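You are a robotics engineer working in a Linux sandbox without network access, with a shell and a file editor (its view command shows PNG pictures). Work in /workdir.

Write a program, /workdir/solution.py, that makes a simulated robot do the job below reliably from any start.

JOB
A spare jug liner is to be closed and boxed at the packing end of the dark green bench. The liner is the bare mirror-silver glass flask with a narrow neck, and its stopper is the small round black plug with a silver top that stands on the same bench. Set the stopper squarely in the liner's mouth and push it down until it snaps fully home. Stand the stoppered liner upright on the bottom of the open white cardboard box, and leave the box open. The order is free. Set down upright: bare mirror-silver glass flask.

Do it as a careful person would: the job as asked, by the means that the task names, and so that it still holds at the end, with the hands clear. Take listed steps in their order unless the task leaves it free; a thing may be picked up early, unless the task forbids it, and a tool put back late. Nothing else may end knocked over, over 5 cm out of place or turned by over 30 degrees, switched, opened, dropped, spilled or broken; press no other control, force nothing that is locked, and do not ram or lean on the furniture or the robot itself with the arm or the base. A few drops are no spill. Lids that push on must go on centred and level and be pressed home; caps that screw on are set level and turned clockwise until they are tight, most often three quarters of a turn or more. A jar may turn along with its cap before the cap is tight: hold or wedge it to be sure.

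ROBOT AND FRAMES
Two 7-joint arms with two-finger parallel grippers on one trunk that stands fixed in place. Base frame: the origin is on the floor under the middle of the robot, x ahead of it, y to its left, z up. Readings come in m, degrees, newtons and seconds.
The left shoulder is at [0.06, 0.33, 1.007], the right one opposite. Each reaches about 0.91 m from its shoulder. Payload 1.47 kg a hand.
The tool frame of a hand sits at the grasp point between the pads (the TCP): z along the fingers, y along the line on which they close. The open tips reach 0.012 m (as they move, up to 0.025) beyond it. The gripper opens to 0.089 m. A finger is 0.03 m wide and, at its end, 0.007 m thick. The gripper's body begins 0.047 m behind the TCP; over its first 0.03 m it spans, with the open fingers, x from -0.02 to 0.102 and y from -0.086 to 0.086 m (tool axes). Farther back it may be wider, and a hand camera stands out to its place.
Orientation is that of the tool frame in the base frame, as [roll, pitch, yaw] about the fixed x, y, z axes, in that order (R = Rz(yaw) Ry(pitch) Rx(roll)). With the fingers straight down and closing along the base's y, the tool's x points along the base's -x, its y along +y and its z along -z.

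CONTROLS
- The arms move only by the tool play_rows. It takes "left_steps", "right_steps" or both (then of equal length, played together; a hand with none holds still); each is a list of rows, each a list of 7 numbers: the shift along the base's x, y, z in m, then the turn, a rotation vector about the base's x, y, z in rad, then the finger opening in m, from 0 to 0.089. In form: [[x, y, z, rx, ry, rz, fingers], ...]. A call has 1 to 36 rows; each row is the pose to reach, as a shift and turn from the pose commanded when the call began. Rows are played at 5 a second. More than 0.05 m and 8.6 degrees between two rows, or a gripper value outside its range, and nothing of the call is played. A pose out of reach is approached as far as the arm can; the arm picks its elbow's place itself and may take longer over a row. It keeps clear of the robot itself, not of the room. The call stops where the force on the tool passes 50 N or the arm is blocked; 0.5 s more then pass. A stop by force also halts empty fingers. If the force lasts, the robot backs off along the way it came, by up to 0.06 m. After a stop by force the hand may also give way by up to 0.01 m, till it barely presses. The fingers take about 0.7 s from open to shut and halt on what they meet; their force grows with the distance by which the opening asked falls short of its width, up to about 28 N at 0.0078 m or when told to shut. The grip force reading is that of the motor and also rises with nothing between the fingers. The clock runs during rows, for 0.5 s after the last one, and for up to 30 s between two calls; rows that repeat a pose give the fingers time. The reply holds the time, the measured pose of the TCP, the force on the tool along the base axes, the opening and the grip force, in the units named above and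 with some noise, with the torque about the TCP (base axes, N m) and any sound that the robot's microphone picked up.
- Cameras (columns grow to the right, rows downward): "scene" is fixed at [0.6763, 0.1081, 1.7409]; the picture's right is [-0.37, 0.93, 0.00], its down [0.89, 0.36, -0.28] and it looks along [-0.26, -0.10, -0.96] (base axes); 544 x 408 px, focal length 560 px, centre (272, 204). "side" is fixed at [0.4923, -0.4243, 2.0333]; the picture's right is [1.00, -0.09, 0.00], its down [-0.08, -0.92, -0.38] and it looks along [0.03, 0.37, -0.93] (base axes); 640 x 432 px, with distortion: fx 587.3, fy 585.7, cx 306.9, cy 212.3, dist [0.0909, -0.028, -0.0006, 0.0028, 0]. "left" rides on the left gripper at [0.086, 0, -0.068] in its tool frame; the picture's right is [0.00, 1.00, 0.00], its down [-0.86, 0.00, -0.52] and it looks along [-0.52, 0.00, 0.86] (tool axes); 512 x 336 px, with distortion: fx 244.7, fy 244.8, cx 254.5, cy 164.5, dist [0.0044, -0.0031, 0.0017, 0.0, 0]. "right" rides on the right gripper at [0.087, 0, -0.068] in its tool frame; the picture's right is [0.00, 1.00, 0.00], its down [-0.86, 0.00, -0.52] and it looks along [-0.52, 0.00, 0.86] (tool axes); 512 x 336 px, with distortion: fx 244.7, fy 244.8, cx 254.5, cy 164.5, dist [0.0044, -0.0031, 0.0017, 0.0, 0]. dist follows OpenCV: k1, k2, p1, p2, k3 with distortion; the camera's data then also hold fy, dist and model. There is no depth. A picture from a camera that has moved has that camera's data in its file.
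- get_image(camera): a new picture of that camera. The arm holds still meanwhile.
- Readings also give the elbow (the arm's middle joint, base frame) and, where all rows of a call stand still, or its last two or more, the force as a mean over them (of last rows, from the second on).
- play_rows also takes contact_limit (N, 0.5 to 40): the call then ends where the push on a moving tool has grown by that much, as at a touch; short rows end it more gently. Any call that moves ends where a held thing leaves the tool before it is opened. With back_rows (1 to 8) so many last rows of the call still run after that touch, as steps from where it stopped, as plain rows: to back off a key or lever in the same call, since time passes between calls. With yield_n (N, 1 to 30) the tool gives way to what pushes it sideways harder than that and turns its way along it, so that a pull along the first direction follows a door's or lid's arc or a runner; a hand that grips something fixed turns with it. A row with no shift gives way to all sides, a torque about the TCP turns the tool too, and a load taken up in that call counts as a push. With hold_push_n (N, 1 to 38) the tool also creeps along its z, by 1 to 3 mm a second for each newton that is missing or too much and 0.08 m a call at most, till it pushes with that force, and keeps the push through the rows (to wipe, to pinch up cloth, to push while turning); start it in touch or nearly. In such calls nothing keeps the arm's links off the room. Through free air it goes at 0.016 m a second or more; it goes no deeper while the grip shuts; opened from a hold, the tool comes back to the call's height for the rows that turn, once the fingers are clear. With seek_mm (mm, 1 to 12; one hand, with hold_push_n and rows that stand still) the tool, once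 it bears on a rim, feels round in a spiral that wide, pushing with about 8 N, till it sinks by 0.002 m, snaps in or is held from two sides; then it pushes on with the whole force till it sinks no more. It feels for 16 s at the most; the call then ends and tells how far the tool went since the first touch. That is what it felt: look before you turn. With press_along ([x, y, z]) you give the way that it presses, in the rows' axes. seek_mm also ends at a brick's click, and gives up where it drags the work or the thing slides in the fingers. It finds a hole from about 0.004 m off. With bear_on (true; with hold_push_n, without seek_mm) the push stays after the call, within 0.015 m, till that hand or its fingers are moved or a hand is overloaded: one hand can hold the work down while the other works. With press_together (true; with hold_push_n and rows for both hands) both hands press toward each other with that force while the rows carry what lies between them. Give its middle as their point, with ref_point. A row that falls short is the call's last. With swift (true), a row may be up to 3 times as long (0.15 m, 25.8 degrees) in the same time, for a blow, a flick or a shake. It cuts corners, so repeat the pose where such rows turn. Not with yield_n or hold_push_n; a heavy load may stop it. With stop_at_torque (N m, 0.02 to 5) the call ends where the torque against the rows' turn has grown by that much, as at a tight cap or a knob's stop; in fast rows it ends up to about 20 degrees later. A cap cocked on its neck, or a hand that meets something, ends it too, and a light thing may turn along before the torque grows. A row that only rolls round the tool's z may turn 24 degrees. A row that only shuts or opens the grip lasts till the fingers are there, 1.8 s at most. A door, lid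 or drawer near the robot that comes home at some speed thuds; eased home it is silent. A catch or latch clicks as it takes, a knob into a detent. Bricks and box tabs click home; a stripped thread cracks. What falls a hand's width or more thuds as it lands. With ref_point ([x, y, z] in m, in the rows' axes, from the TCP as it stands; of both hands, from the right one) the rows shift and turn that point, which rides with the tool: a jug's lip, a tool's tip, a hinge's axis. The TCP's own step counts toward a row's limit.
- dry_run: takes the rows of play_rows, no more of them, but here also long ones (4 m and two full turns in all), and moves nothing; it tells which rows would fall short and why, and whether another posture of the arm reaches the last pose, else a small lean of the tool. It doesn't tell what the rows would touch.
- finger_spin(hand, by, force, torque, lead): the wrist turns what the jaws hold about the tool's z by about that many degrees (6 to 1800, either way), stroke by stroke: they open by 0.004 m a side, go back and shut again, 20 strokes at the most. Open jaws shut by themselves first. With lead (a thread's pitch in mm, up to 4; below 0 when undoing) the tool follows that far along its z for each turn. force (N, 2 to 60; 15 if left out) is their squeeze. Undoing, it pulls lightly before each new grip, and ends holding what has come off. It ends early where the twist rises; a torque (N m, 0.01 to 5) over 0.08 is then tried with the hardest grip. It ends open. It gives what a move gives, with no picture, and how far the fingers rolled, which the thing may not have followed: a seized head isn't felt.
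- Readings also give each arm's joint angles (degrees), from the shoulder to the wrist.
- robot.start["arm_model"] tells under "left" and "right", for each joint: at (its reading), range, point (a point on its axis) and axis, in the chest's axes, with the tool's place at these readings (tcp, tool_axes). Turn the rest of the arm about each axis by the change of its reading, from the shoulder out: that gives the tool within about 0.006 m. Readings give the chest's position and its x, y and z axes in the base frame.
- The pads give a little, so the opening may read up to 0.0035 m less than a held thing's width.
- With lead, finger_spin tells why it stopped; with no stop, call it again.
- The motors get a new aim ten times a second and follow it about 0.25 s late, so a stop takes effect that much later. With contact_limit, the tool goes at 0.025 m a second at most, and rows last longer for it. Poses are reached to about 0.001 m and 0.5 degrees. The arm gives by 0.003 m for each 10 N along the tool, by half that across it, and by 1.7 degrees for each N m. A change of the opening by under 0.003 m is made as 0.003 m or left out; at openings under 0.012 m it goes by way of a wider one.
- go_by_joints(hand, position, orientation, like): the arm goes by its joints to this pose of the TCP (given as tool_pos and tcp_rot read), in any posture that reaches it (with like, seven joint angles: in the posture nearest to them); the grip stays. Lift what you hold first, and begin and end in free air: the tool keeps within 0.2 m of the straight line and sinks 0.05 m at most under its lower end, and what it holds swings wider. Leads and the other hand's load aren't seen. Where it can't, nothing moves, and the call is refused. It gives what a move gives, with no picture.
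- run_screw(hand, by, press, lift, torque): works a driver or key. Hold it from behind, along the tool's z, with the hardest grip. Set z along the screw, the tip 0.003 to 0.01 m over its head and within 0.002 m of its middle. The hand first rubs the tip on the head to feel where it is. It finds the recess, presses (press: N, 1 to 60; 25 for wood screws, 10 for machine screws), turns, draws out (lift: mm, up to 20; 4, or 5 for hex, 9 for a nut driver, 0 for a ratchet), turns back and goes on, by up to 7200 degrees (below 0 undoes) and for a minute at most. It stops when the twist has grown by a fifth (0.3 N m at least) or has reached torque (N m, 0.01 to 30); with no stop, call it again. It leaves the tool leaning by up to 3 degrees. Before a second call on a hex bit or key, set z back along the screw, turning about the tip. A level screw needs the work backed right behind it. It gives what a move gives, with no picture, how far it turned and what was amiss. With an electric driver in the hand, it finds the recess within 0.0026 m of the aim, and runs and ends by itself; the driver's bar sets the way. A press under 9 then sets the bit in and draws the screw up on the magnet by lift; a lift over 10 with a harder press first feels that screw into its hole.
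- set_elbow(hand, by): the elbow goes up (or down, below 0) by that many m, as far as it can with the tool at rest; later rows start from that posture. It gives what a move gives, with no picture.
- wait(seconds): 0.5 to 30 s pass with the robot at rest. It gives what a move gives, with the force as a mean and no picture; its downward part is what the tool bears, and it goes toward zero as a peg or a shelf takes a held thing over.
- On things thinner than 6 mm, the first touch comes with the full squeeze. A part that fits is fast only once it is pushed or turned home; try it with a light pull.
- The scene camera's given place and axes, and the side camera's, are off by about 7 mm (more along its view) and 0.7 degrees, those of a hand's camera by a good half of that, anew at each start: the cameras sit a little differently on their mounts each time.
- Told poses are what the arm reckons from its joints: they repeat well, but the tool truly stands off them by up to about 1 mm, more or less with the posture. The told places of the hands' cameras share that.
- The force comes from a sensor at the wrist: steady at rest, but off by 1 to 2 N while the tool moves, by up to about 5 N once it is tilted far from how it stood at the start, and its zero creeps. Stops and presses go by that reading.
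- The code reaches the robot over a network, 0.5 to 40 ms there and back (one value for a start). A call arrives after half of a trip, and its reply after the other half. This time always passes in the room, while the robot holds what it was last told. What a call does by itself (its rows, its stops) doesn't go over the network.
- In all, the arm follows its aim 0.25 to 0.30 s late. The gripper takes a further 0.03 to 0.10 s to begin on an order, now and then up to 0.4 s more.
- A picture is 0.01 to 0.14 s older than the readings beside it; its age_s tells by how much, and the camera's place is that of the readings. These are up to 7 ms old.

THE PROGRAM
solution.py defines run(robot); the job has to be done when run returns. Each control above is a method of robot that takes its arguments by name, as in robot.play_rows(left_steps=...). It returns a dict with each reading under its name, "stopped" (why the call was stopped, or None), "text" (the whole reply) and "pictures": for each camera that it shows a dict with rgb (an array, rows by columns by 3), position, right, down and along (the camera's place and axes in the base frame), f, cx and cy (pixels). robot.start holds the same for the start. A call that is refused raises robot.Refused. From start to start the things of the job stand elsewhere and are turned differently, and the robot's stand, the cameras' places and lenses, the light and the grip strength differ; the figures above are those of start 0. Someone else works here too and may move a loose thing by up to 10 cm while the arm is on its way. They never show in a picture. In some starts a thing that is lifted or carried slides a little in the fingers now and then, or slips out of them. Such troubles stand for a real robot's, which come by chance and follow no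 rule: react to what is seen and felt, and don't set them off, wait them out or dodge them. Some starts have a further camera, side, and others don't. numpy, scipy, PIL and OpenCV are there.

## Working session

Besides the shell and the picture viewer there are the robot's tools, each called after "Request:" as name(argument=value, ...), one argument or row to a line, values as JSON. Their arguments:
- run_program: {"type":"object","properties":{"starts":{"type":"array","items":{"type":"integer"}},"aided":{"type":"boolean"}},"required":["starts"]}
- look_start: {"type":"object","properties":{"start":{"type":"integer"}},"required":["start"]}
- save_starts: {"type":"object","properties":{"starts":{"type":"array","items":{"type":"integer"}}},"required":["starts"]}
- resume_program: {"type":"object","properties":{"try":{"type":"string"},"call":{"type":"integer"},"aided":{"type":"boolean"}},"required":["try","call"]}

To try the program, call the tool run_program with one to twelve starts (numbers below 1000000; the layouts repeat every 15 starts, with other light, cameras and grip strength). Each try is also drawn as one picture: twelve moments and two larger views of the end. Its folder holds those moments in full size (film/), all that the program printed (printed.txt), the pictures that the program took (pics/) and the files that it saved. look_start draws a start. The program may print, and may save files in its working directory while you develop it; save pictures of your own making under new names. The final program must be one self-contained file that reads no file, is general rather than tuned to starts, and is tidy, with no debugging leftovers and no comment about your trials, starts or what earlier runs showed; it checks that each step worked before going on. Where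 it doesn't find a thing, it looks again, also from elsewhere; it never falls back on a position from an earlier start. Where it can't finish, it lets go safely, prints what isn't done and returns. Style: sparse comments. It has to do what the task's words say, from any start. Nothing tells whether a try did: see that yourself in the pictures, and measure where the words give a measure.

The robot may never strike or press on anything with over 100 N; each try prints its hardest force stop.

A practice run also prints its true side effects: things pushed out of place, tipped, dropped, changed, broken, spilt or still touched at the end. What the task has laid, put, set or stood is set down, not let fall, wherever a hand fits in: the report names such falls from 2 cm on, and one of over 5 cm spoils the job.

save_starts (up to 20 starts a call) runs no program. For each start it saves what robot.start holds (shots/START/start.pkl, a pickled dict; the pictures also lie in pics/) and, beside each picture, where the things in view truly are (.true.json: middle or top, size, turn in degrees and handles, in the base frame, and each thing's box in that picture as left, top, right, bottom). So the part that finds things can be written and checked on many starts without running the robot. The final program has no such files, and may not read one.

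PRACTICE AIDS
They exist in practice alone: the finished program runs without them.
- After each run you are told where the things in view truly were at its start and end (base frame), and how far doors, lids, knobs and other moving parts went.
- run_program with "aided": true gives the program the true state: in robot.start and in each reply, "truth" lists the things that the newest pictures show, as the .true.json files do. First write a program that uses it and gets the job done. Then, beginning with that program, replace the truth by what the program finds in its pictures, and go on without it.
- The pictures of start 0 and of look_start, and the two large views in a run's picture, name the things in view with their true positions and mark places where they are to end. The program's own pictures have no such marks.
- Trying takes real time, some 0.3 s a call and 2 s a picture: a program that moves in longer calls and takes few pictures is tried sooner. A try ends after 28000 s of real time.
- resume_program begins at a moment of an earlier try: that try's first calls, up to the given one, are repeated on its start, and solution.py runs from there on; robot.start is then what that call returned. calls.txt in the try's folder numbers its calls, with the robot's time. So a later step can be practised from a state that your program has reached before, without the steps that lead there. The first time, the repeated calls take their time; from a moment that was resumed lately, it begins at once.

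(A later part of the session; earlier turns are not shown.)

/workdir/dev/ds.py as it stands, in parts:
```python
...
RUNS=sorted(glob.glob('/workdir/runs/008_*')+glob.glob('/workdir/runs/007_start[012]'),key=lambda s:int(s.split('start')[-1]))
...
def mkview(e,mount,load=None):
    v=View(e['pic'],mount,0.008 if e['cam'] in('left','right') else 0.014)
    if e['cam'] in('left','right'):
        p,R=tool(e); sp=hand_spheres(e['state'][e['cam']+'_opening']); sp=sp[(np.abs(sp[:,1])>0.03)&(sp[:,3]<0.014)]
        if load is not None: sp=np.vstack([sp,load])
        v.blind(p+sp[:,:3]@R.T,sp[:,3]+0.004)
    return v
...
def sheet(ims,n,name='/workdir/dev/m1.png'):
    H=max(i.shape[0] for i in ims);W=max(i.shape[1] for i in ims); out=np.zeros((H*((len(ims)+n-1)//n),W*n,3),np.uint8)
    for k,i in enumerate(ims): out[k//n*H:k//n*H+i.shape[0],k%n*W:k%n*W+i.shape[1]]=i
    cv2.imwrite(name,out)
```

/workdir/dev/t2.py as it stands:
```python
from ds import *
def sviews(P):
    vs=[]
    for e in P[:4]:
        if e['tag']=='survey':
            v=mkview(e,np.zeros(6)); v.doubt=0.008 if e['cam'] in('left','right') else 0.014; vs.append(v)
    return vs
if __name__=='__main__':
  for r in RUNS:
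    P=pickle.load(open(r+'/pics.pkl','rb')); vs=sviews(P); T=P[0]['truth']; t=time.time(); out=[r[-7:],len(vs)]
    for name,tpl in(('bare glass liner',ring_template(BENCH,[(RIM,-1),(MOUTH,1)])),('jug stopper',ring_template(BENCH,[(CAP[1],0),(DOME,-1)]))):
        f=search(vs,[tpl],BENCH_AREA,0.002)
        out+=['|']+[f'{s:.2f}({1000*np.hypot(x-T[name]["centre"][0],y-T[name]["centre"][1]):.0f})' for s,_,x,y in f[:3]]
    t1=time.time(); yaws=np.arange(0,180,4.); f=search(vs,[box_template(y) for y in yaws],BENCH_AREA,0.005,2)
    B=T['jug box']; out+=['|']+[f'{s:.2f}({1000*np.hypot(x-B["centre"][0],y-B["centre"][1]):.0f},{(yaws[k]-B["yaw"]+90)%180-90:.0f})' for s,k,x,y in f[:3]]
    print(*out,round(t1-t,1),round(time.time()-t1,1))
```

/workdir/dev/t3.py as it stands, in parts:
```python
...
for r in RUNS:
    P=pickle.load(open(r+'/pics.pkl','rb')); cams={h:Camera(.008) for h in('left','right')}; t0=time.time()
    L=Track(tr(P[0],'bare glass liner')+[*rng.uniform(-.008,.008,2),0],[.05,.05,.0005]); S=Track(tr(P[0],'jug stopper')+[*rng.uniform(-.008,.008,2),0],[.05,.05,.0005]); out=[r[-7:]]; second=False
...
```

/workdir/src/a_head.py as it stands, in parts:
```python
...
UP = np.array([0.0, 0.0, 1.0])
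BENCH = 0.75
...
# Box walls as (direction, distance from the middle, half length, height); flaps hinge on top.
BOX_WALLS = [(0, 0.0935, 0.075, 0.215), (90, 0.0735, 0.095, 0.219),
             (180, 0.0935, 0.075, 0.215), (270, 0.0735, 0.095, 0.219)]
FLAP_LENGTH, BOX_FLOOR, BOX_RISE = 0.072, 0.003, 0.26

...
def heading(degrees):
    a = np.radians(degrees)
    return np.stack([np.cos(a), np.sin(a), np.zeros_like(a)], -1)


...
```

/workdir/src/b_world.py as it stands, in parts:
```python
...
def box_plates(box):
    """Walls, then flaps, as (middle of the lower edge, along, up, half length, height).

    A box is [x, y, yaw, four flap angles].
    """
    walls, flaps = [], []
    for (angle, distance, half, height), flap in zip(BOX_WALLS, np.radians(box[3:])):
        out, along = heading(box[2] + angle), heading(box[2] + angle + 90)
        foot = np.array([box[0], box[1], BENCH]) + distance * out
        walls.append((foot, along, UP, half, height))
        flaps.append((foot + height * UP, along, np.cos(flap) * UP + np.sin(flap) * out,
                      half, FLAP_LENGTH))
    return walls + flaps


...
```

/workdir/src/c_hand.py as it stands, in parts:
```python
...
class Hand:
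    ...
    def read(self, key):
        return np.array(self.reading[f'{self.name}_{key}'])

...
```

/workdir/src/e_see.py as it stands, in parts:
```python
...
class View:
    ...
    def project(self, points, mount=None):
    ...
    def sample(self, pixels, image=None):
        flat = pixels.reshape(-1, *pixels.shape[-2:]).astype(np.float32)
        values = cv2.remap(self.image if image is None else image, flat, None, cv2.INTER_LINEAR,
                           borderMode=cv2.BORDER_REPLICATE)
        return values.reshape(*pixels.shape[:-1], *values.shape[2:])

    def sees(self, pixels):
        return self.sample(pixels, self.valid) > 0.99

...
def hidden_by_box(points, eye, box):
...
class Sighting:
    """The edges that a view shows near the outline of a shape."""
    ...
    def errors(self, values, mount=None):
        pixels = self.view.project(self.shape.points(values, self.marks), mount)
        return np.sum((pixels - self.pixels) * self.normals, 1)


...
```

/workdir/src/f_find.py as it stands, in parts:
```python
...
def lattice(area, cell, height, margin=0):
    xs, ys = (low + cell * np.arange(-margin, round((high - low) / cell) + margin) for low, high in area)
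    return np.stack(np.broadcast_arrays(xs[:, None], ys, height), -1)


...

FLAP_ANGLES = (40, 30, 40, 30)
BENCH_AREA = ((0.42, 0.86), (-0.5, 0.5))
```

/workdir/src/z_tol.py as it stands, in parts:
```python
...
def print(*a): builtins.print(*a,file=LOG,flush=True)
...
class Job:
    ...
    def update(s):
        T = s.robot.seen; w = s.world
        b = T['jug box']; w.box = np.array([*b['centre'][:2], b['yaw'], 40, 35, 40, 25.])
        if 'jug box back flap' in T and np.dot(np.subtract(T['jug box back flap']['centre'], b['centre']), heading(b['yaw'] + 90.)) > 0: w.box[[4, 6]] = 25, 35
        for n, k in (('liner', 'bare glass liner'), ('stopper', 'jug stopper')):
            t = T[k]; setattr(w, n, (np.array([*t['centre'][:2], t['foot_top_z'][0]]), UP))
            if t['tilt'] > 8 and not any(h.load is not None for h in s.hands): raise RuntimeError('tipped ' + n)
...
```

View /workdir/dev/m1.png

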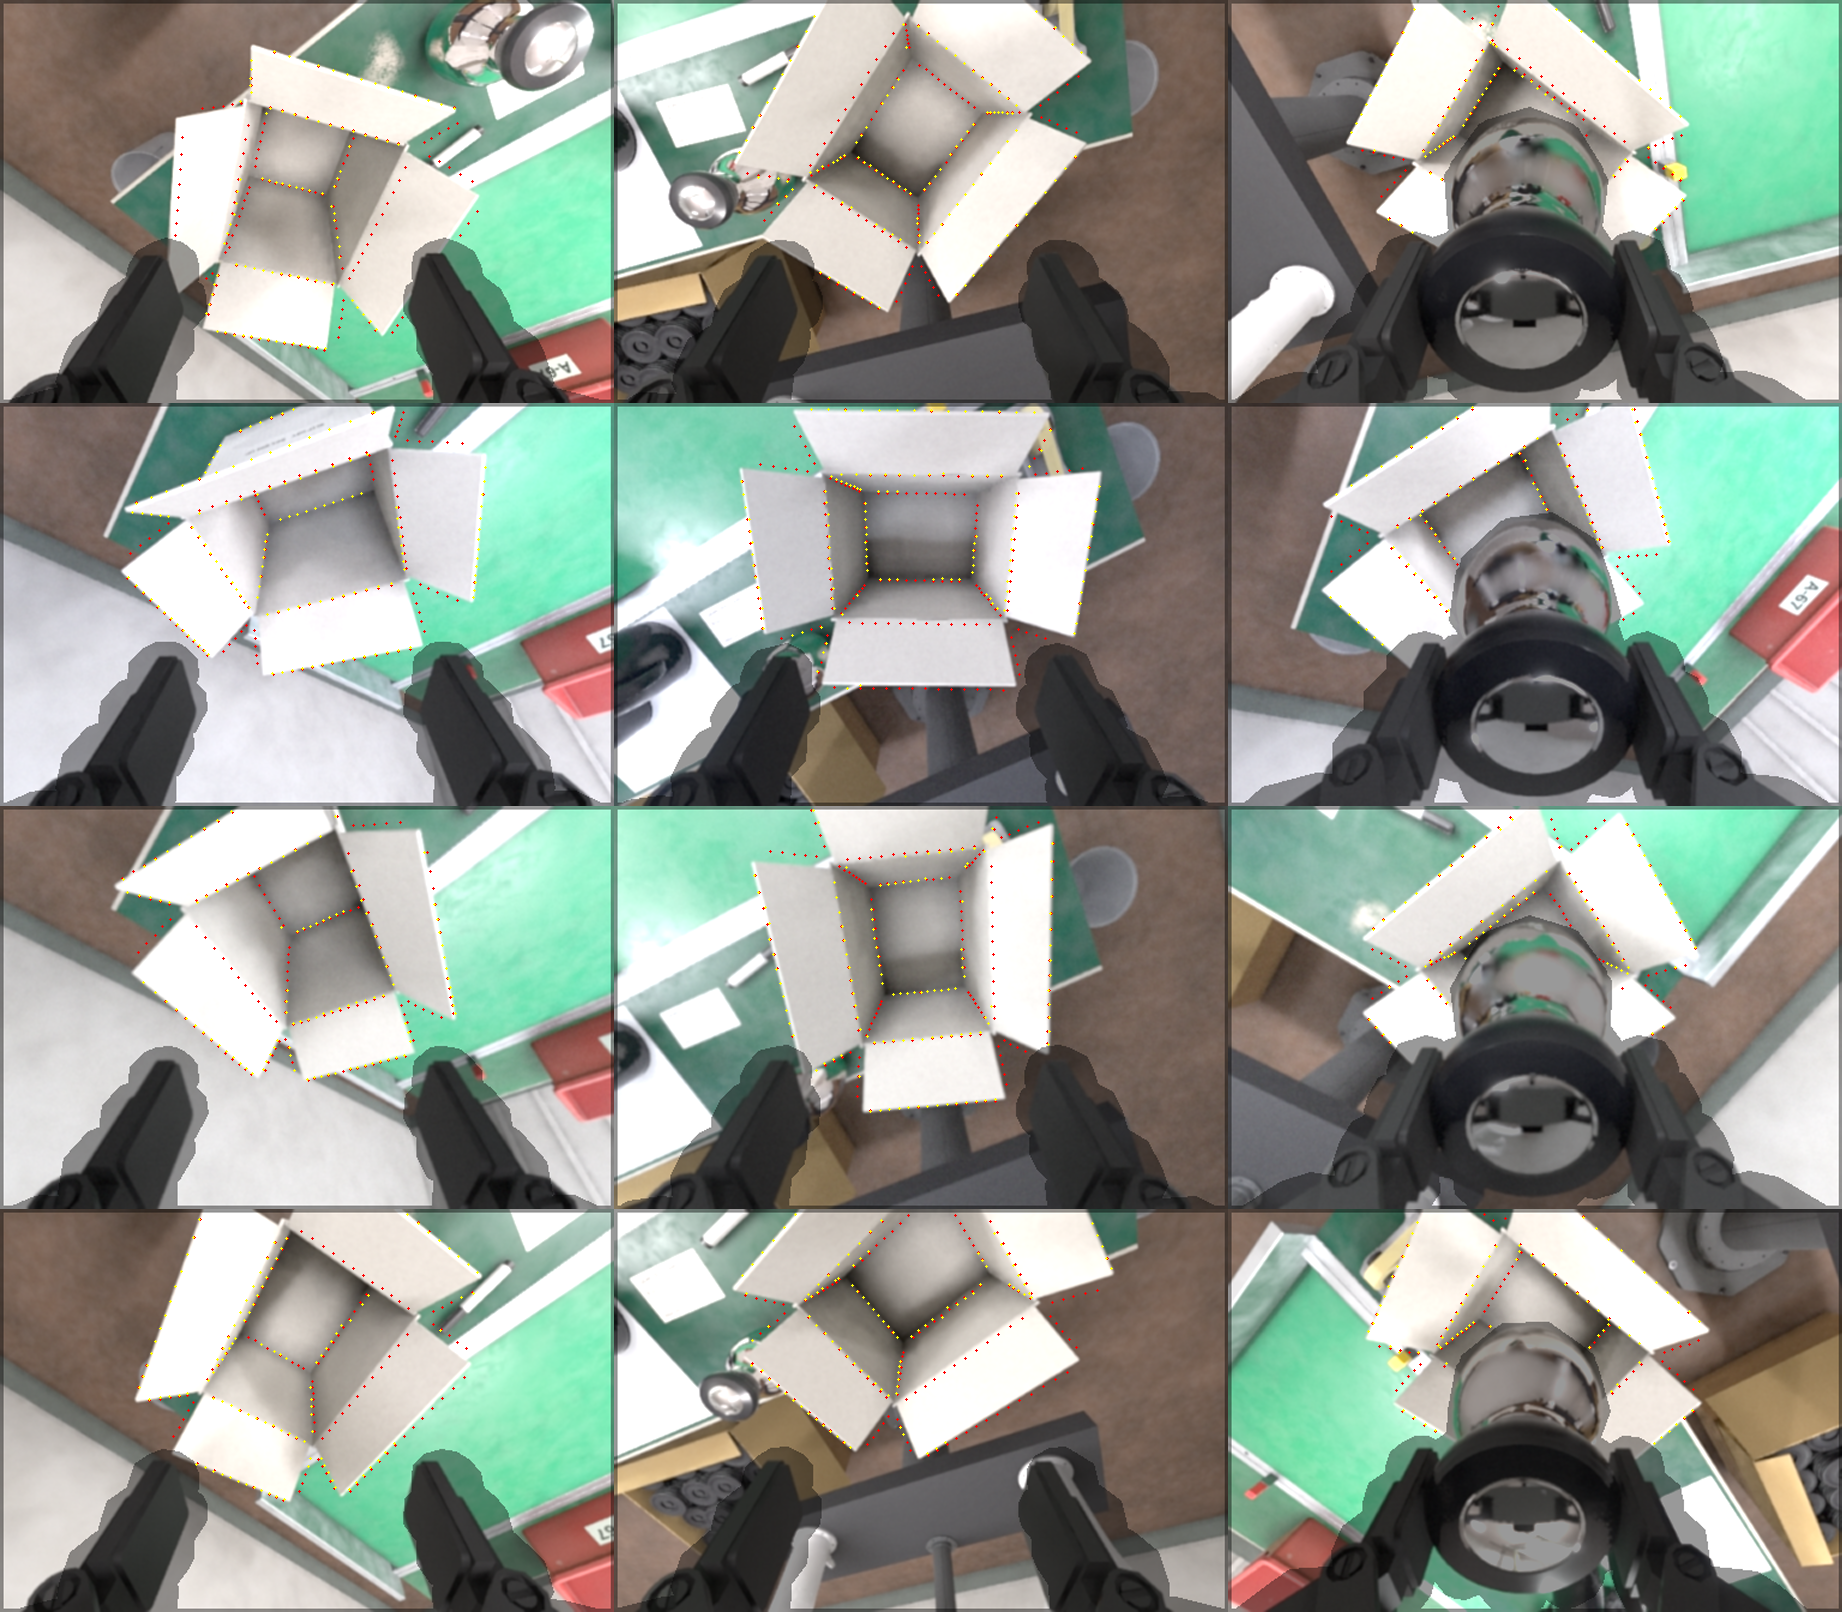

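```bash
cd /workdir/dev; cat > ba2.py <<'E'
from ds import *
import ds
np.set_printoptions(precision=1,linewidth=300)
# shape: short(dist,half,height,flaphalf,flaplen) long(dist,half,height,flaphalf,flaplen), floor
Q=np.array([.0935,.075,.215,.068,.072,.0735,.095,.219,.089,.072,.003]); Q0=Q.copy()
class B2(Box):
    def points(s,v,marks):
        q=s.q; out=np.zeros((len(marks),3))
        for k in range(8):
            i=marks[:,0]==k; d,h,H,fh,fl=q[:5] if k%2==0 else q[5:10]; o,a=heading(np.array(v[2]+90.*(k%4))),heading(np.array(v[2]+90.*(k%4)+90)); f=np.array([v[0],v[1],BENCH])+d*o
            if k<4: out[i]=f+a*(q[5 if k%2==0 else 0])*marks[i,1:2]+UP*(q[10]+(H-q[10])*marks[i,2:3])
            else: an=np.radians(v[3+k-4]); out[i]=f+H*UP+a*fh*marks[i,1:2]+(np.cos(an)*UP+np.sin(an)*o)*fl*marks[i,2:3]
        return out
sh=B2(); sh.q=Q; D=[]
for r in RUNS:
    P=pickle.load(open(r+'/pics.pkl','rb')); es=[e for e in P if e['tag'] in('box','boxed')]; m=np.zeros(6); T=es[0]['truth']; B=T['jug box']
    fl=[40,35,40,25]
    if np.dot(np.subtract(T['jug box back flap']['centre'],B['centre']),heading(np.array(B['yaw']+90.)))>0: fl=[40,25,40,35]
    D.append(dict(m=m,vs=[mkview(e,m) for e in es],b=np.array([*B['centre'][:2],B['yaw'],*fl],float),x=np.zeros(9)))
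SX=np.array([.002,.002,.004,.004,.004,.004,.0006,.0006,.4]); z=np.zeros(11+9*len(D))
def val(d,x): return d['b']+np.r_[x[6:9],0,0,0,0]
for reach in(12,9,6,4,3,2,2):
    sh.q=Q0+z[:11]*.004; X=z[11:].reshape(-1,9)*SX
    for d,x in zip(D,X): d['m'][:]=x[:6]; d['s']=[Sighting(sh,val(d,x),v,reach) for v in d['vs']]
    def res(z):
        sh.q=Q0+z[:11]*.004; return np.concatenate([s.errors(val(d,x),x[:6]) for d,x in zip(D,z[11:].reshape(-1,9)*SX) for s in d['s']])
    W=np.concatenate([s.weights for d in D for s in d['s']]); lens=np.cumsum([0]+[sum(len(s.weights) for s in d['s']) for d in D])
    for _ in range(2):
        e=res(z); J=np.zeros((len(e),len(z)))
        for k in range(11): zz=z.copy(); zz[k]+=1e-3; J[:,k]=(res(zz)-e)/1e-3
        for k in range(9):
            zz=z.copy(); zz[11+k::9]+=1e-3; de=(res(zz)-e)/1e-3
            for i in range(len(D)): J[lens[i]:lens[i+1],11+i*9+k]=de[lens[i]:lens[i+1]]
        w=.25*W/(1+(e/(reach/2))**2)**2; z-=np.linalg.solve(J.T@(J*w[:,None])+np.eye(len(z)),J.T@(w*e)+z)
    print(reach,(Q0+z[:11]*.004)*1000,np.mean([s.hits.mean() for d in D for s in d['s']]))
print(z[11:].reshape(-1,9)*SX*[1000,1000,1000,57,57,57,1000,1000,1],[d['b'][3:] for d in D])
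E
python ba2.py
```

```text
12 [ 92.7  75.  215.5  69.5  73.8  72.7  95.  218.5  89.8  74.7   6.4] 0.319518
9 [ 92.6  75.  215.2  69.5  73.7  72.6  95.  218.3  89.7  74.7   5. ] 0.70444304
6 [ 92.6  75.  215.   69.4  73.7  72.4  95.  218.2  89.6  74.8   3.7] 0.7345318
4 [ 92.5  75.  215.   69.4  73.8  72.3  95.  218.1  89.6  75.    3.1] 0.7476167
3 [ 92.5  75.  215.   69.4  73.8  72.3  95.  218.1  89.6  75.    3.1] 0.74703914
2 [ 92.4  75.  215.   69.4  73.8  72.2  95.  218.2  89.5  75.1   3.4] 0.7488988
2 [ 92.3  75.  215.   69.3  73.8  72.2  95.  218.2  89.5  75.    3.4] 0.74477476
[[ 3.6  1.   1.5 -0.2  0.4  0.2  0.3 -0.4  0.4]
 [-0.4  1.6  1.8 -0.2 -0.1  0.1  0.8 -0.5  0.4]
 [ 0.6  0.7 -0.  -0.1  0.1  0.  -0.6  0.3  0.1]
 [ 3.3  0.6 -3.2 -0.3  0.3  0.1 -0.2  0.4 -0.2]
 [-3.6  0.5  1.3  0.1  0.1  0.2  0.   0.8  0.1]
 [ 2.1 -1.5 -5.2  0.   0.1 -0.2  1.3 -0.2 -0.4]
 [ 0.5  2.6 -0.4  0.2  0.2  0.2  0.4 -0.5  0.3]
 [-1.2 -0.   1.  -0.1  0.  -0.1  0.1 -1.1 -0.3]
 [ 2.2 -1.3 -4.6  0.1  0.1  0.1  0.2  0.   0.3]
 [-0.6  1.3 -3.7  0.1 -0.1  0.  -1.1 -0.5  0.1]
 [ 0.9 -2.3 -2.   0.1  0.   0.   1.1 -0.5  0.1]
 [-0.   1.7 -0.2 -0.1 -0.  -0.1 -0.5 -0.5 -0.1]
 [ 4.6  2.1  4.6 -0.   0.2  0.1 -0.   1.   0.3]] [array([40., 25., 40., 35.]), array([40., 25., 40., 35.]), array([40., 25., 40., 35.]), array([40., 25., 40., 35.]), array([40., 25., 40., 35.]), array([40., 25., 40., 35.]), array([40., 25., 40., 35.]), array([40., 25., 40., 35.]), array([40., 25., 40., 35.]), array([40., 25., 40., 35.]), array([40., 25., 40., 35.]), array([40., 25., 40., 35.]), array([40., 25., 40., 35.])]
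```

```bash
cd /workdir; python - <<'E'
s=open('src/a_head.py').read()
s=s.replace('''BOX_WALLS = [(0, 0.0935, 0.075, 0.215), (90, 0.0735, 0.095, 0.219),
             (180, 0.0935, 0.075, 0.215), (270, 0.0735, 0.095, 0.219)]
FLAP_LENGTH, BOX_FLOOR, BOX_RISE = 0.072, 0.003, 0.26''','''BOX_WALLS = [(0, 0.0925, 0.073, 0.215), (90, 0.0725, 0.093, 0.218),
             (180, 0.0925, 0.073, 0.215), (270, 0.0725, 0.093, 0.218)]
FLAP_LENGTH, FLAP_INSET, FLAP_ANGLES = 0.0745, 0.0035, (40, 30, 40, 30)
BOX_FLOOR, BOX_RISE = 0.003, 0.26''')
open('src/a_head.py','w').write(s)
s=open('src/b_world.py').read()
s=s.replace("                      half, FLAP_LENGTH))","                      half - FLAP_INSET, FLAP_LENGTH))")
open('src/b_world.py','w').write(s)
s=open('src/f_find.py').read()
s=s.replace("FLAP_ANGLES = (40, 30, 40, 30)\n",'''def find_jugs(views, box):
    """Points of the space over the bench that is black in every view of it."""
    points = np.concatenate([lattice(((0.44, 0.95), (-0.6, 0.65)), 0.008, BENCH + height)
                             for height in np.arange(0.02, 0.21, 0.03)])
    bench = lattice(((0.5, 0.8), (-0.3, 0.3)), 0.02, BENCH)
    seen_by, clear_in = np.zeros((2, *points.shape[:2]))
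    for view in views:
        red, green, blue = np.moveaxis(view.sample(view.project(bench)), -1, 0)
        greenish = view.sees(view.project(bench)) & (green > 1.25 * red) & (green > 1.05 * blue)
        if greenish.sum() < 20:
            continue
        black = (view.image.max(2) < 0.55 * np.median(green[greenish])).astype(np.uint8)
        black = cv2.morphologyEx(black, cv2.MORPH_CLOSE, np.ones((11, 11), np.uint8))
        black = cv2.dilate(black, np.ones((9, 9), np.uint8)).astype(np.float32)
        pixels = view.project(points)
        seen = view.sees(pixels) & ~hidden_by_box(points, view.position, box)
        seen_by += seen
        clear_in += seen & (view.sample(pixels, black) < 0.5)
    return points[(seen_by >= 2) & (clear_in == 0)]


''')
open('src/f_find.py','w').write(s)
E
cd dev; cat > t4.py <<'E'
from t2 import *
ims=[]
for r in RUNS[:12]:
    P=pickle.load(open(r+'/pics.pkl','rb')); vs=sviews(P); T=P[0]['truth']; B=T['jug box']; t=time.time()
    if len(sys.argv)>1: vs=[vs[0],vs[2],vs[3]]
    pts=find_jugs(vs,np.array([*B['centre'][:2],B['yaw'],*FLAP_ANGLES])); t=time.time()-t
    im=np.full((330,620,3),40,np.uint8); px=lambda p:(int((0.62-p[1])*500),int((1.0-p[0])*500))
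    for p in pts[np.argsort(pts[:,2])]: h=(p[2]-.75)/.21; cv2.circle(im,px(p),2,(int(255*(1-h)),int(120*h),int(255*h)),-1)
    S=np.array(T['jug stopper']['centre']); cv2.circle(im,px(S),17,(0,255,255)); cv2.circle(im,px(T['bare glass liner']['centre']),25,(255,255,255))
    for d in((.148,.141),(.099,.288)): cv2.circle(im,px(S+[*d,0]),33,(0,255,0))
    cv2.circle(im,px(S+[.117,.055,0]),4,(0,255,0)); cv2.putText(im,r[-7:]+f' {t:.1f}',(500,20),0,.5,(255,255,255)); ims.append(im)
sheet(ims,3)
E
python t4.py; cp m1.png m2.png; python t4.py 1; python -c "
import cv2,numpy as np; cv2.imwrite('m1.png',cv2.resize(np.vstack([cv2.imread('m2.png'),cv2.imread('m1.png')]),None,fx=.7,fy=.7,interpolation=cv2.INTER_AREA))"
```

```text
(no output)
```

View /workdir/dev/m1.png

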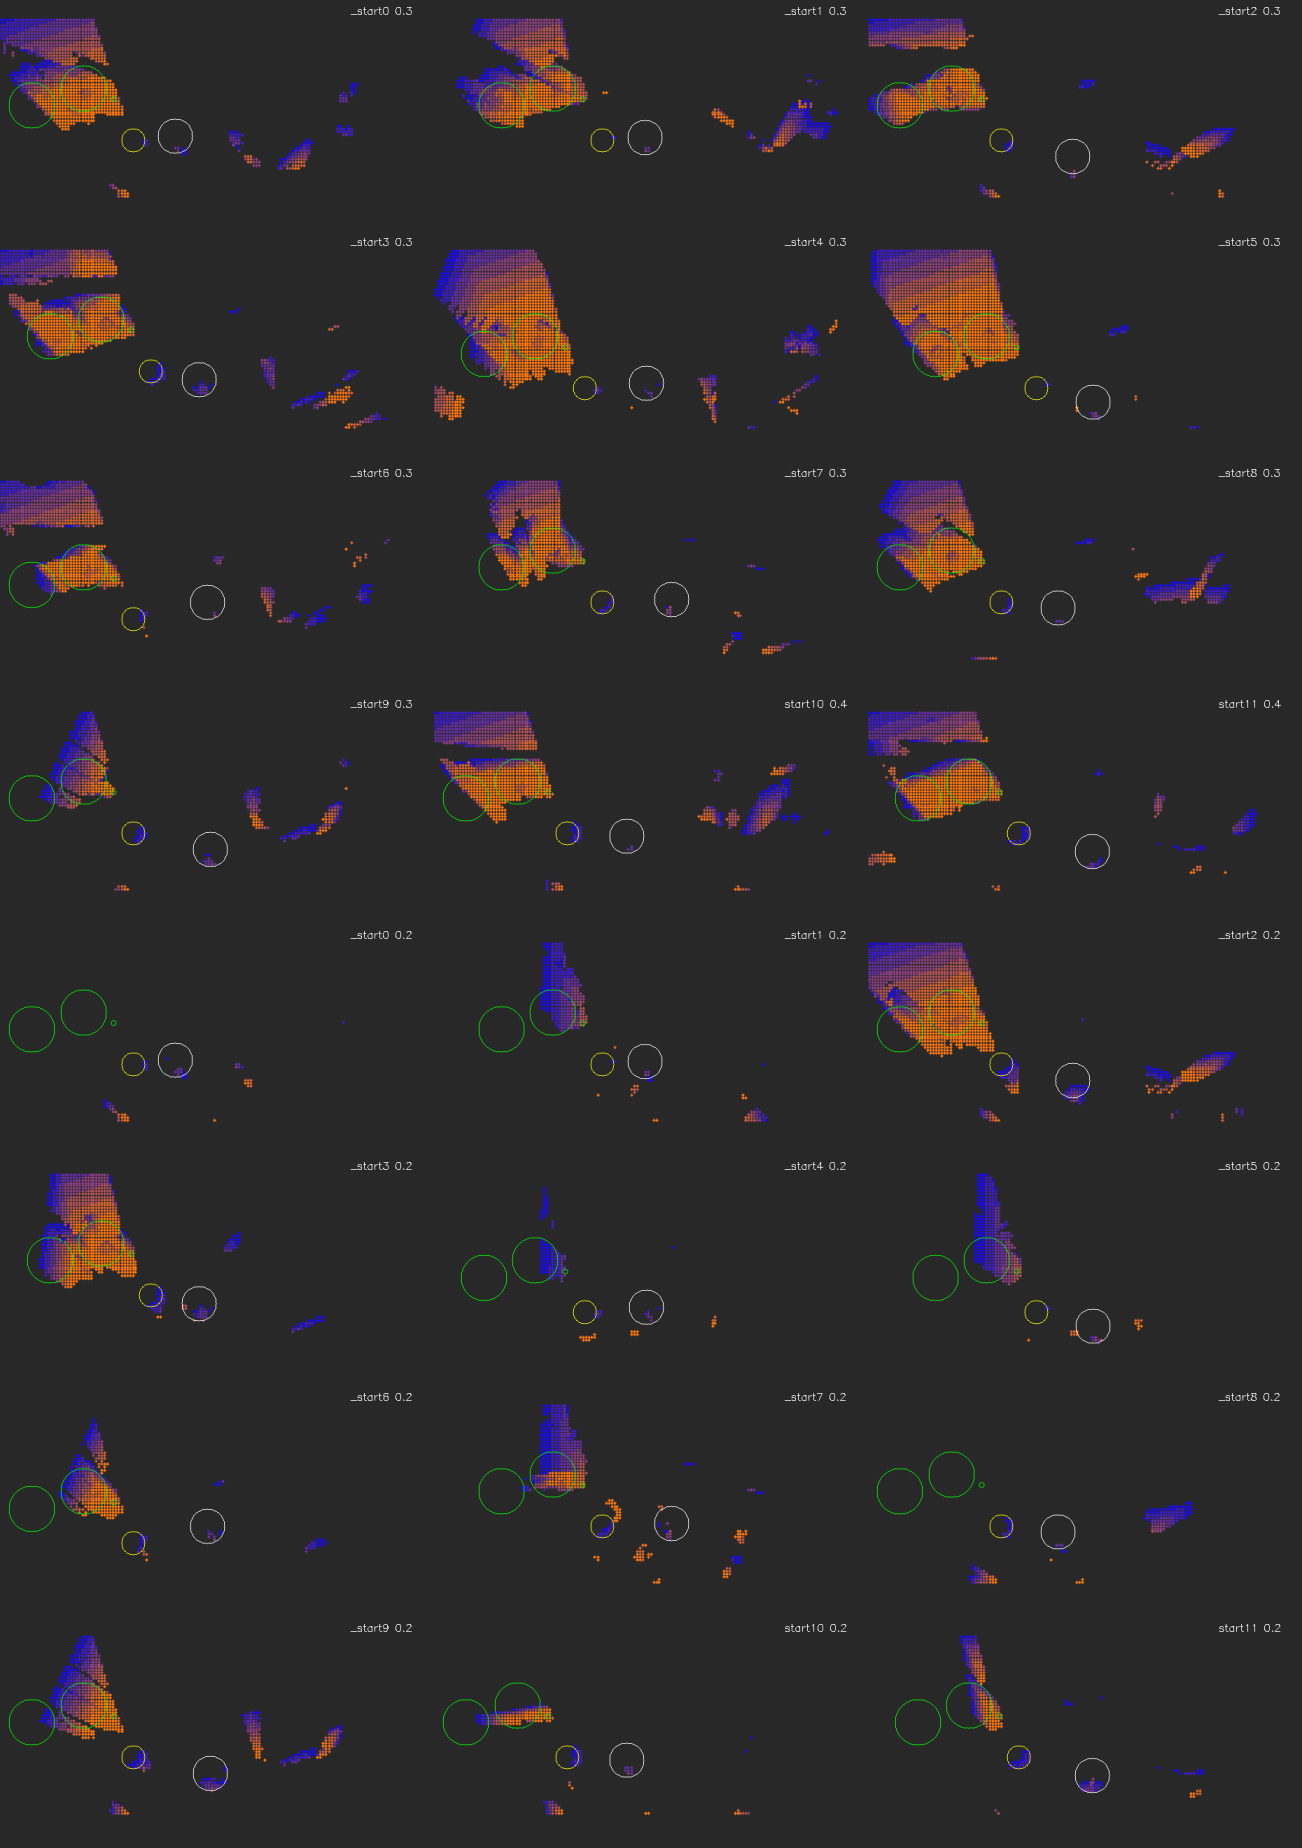

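```bash
cd /workdir; grep -h "push\|contact\|weight" runs/008_start5/log.txt runs/008_start9/log.txt | head -40; cat runs/008_start9/calls.txt | sed -n 20,30p | cut -c1-300
```

```text
weight [0.1  0.05 0.47] 0.0689 27.5
contact 0.0013003510155609188
  push [ 0.0004  0.0003 -0.0001] [-0.8 -0.4  4.4] None
  push [ 0.0005 -0.0002 -0.0003] [-1.2 -0.7  9.2] None
  push [ 0.0006  0.0009 -0.0005] [-1.2 -1.4 13.7] None
  push [ 0.0007  0.0005 -0.0006] [-1.  -0.9 16.7] None
  push [ 0.0008  0.     -0.0016] [-1.2 -1.  20. ] snap
weight [0.01 0.2  2.74] 0.0697 28.1
contact -0.0004996550241618269 [ 0.    0.03 -2.53]
weight [-0.03  0.01  0.93] 0.0697 27.4
contact 0.0011001410328570493
  push [ 0.0003 -0.0001 -0.0001] [-0.6  0.3  4. ] None
  push [ 0.0002  0.     -0.0002] [-1.   0.5  7.9] None
  push [ 0.0008  0.     -0.0003] [-1.5  0.6 12. ] None
  push [ 0.0012 -0.0007 -0.0004] [-1.2  0.8 15.1] None
  push [ 0.0005  0.0001 -0.0003] [-0.5  0.4 17.8] None
  push [ 0.0004 -0.0002 -0.0016] [-0.5  1.  20.4] snap
weight [0.06 0.05 2.69] 0.0692 27.9
contact -0.00019932050690441017 [-0.63 -0.18 -2.17]
20 38.2 s play_rows
21 38.3 s get_image
22 39.7 s play_rows
23 39.7 s get_image
24 42.3 s play_rows
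25 43.9 s play_rows
26 43.9 s get_image
27 45.0 s wait
28 46.6 s play_rows
29 47.7 s wait
30 50.5 s play_rows
```

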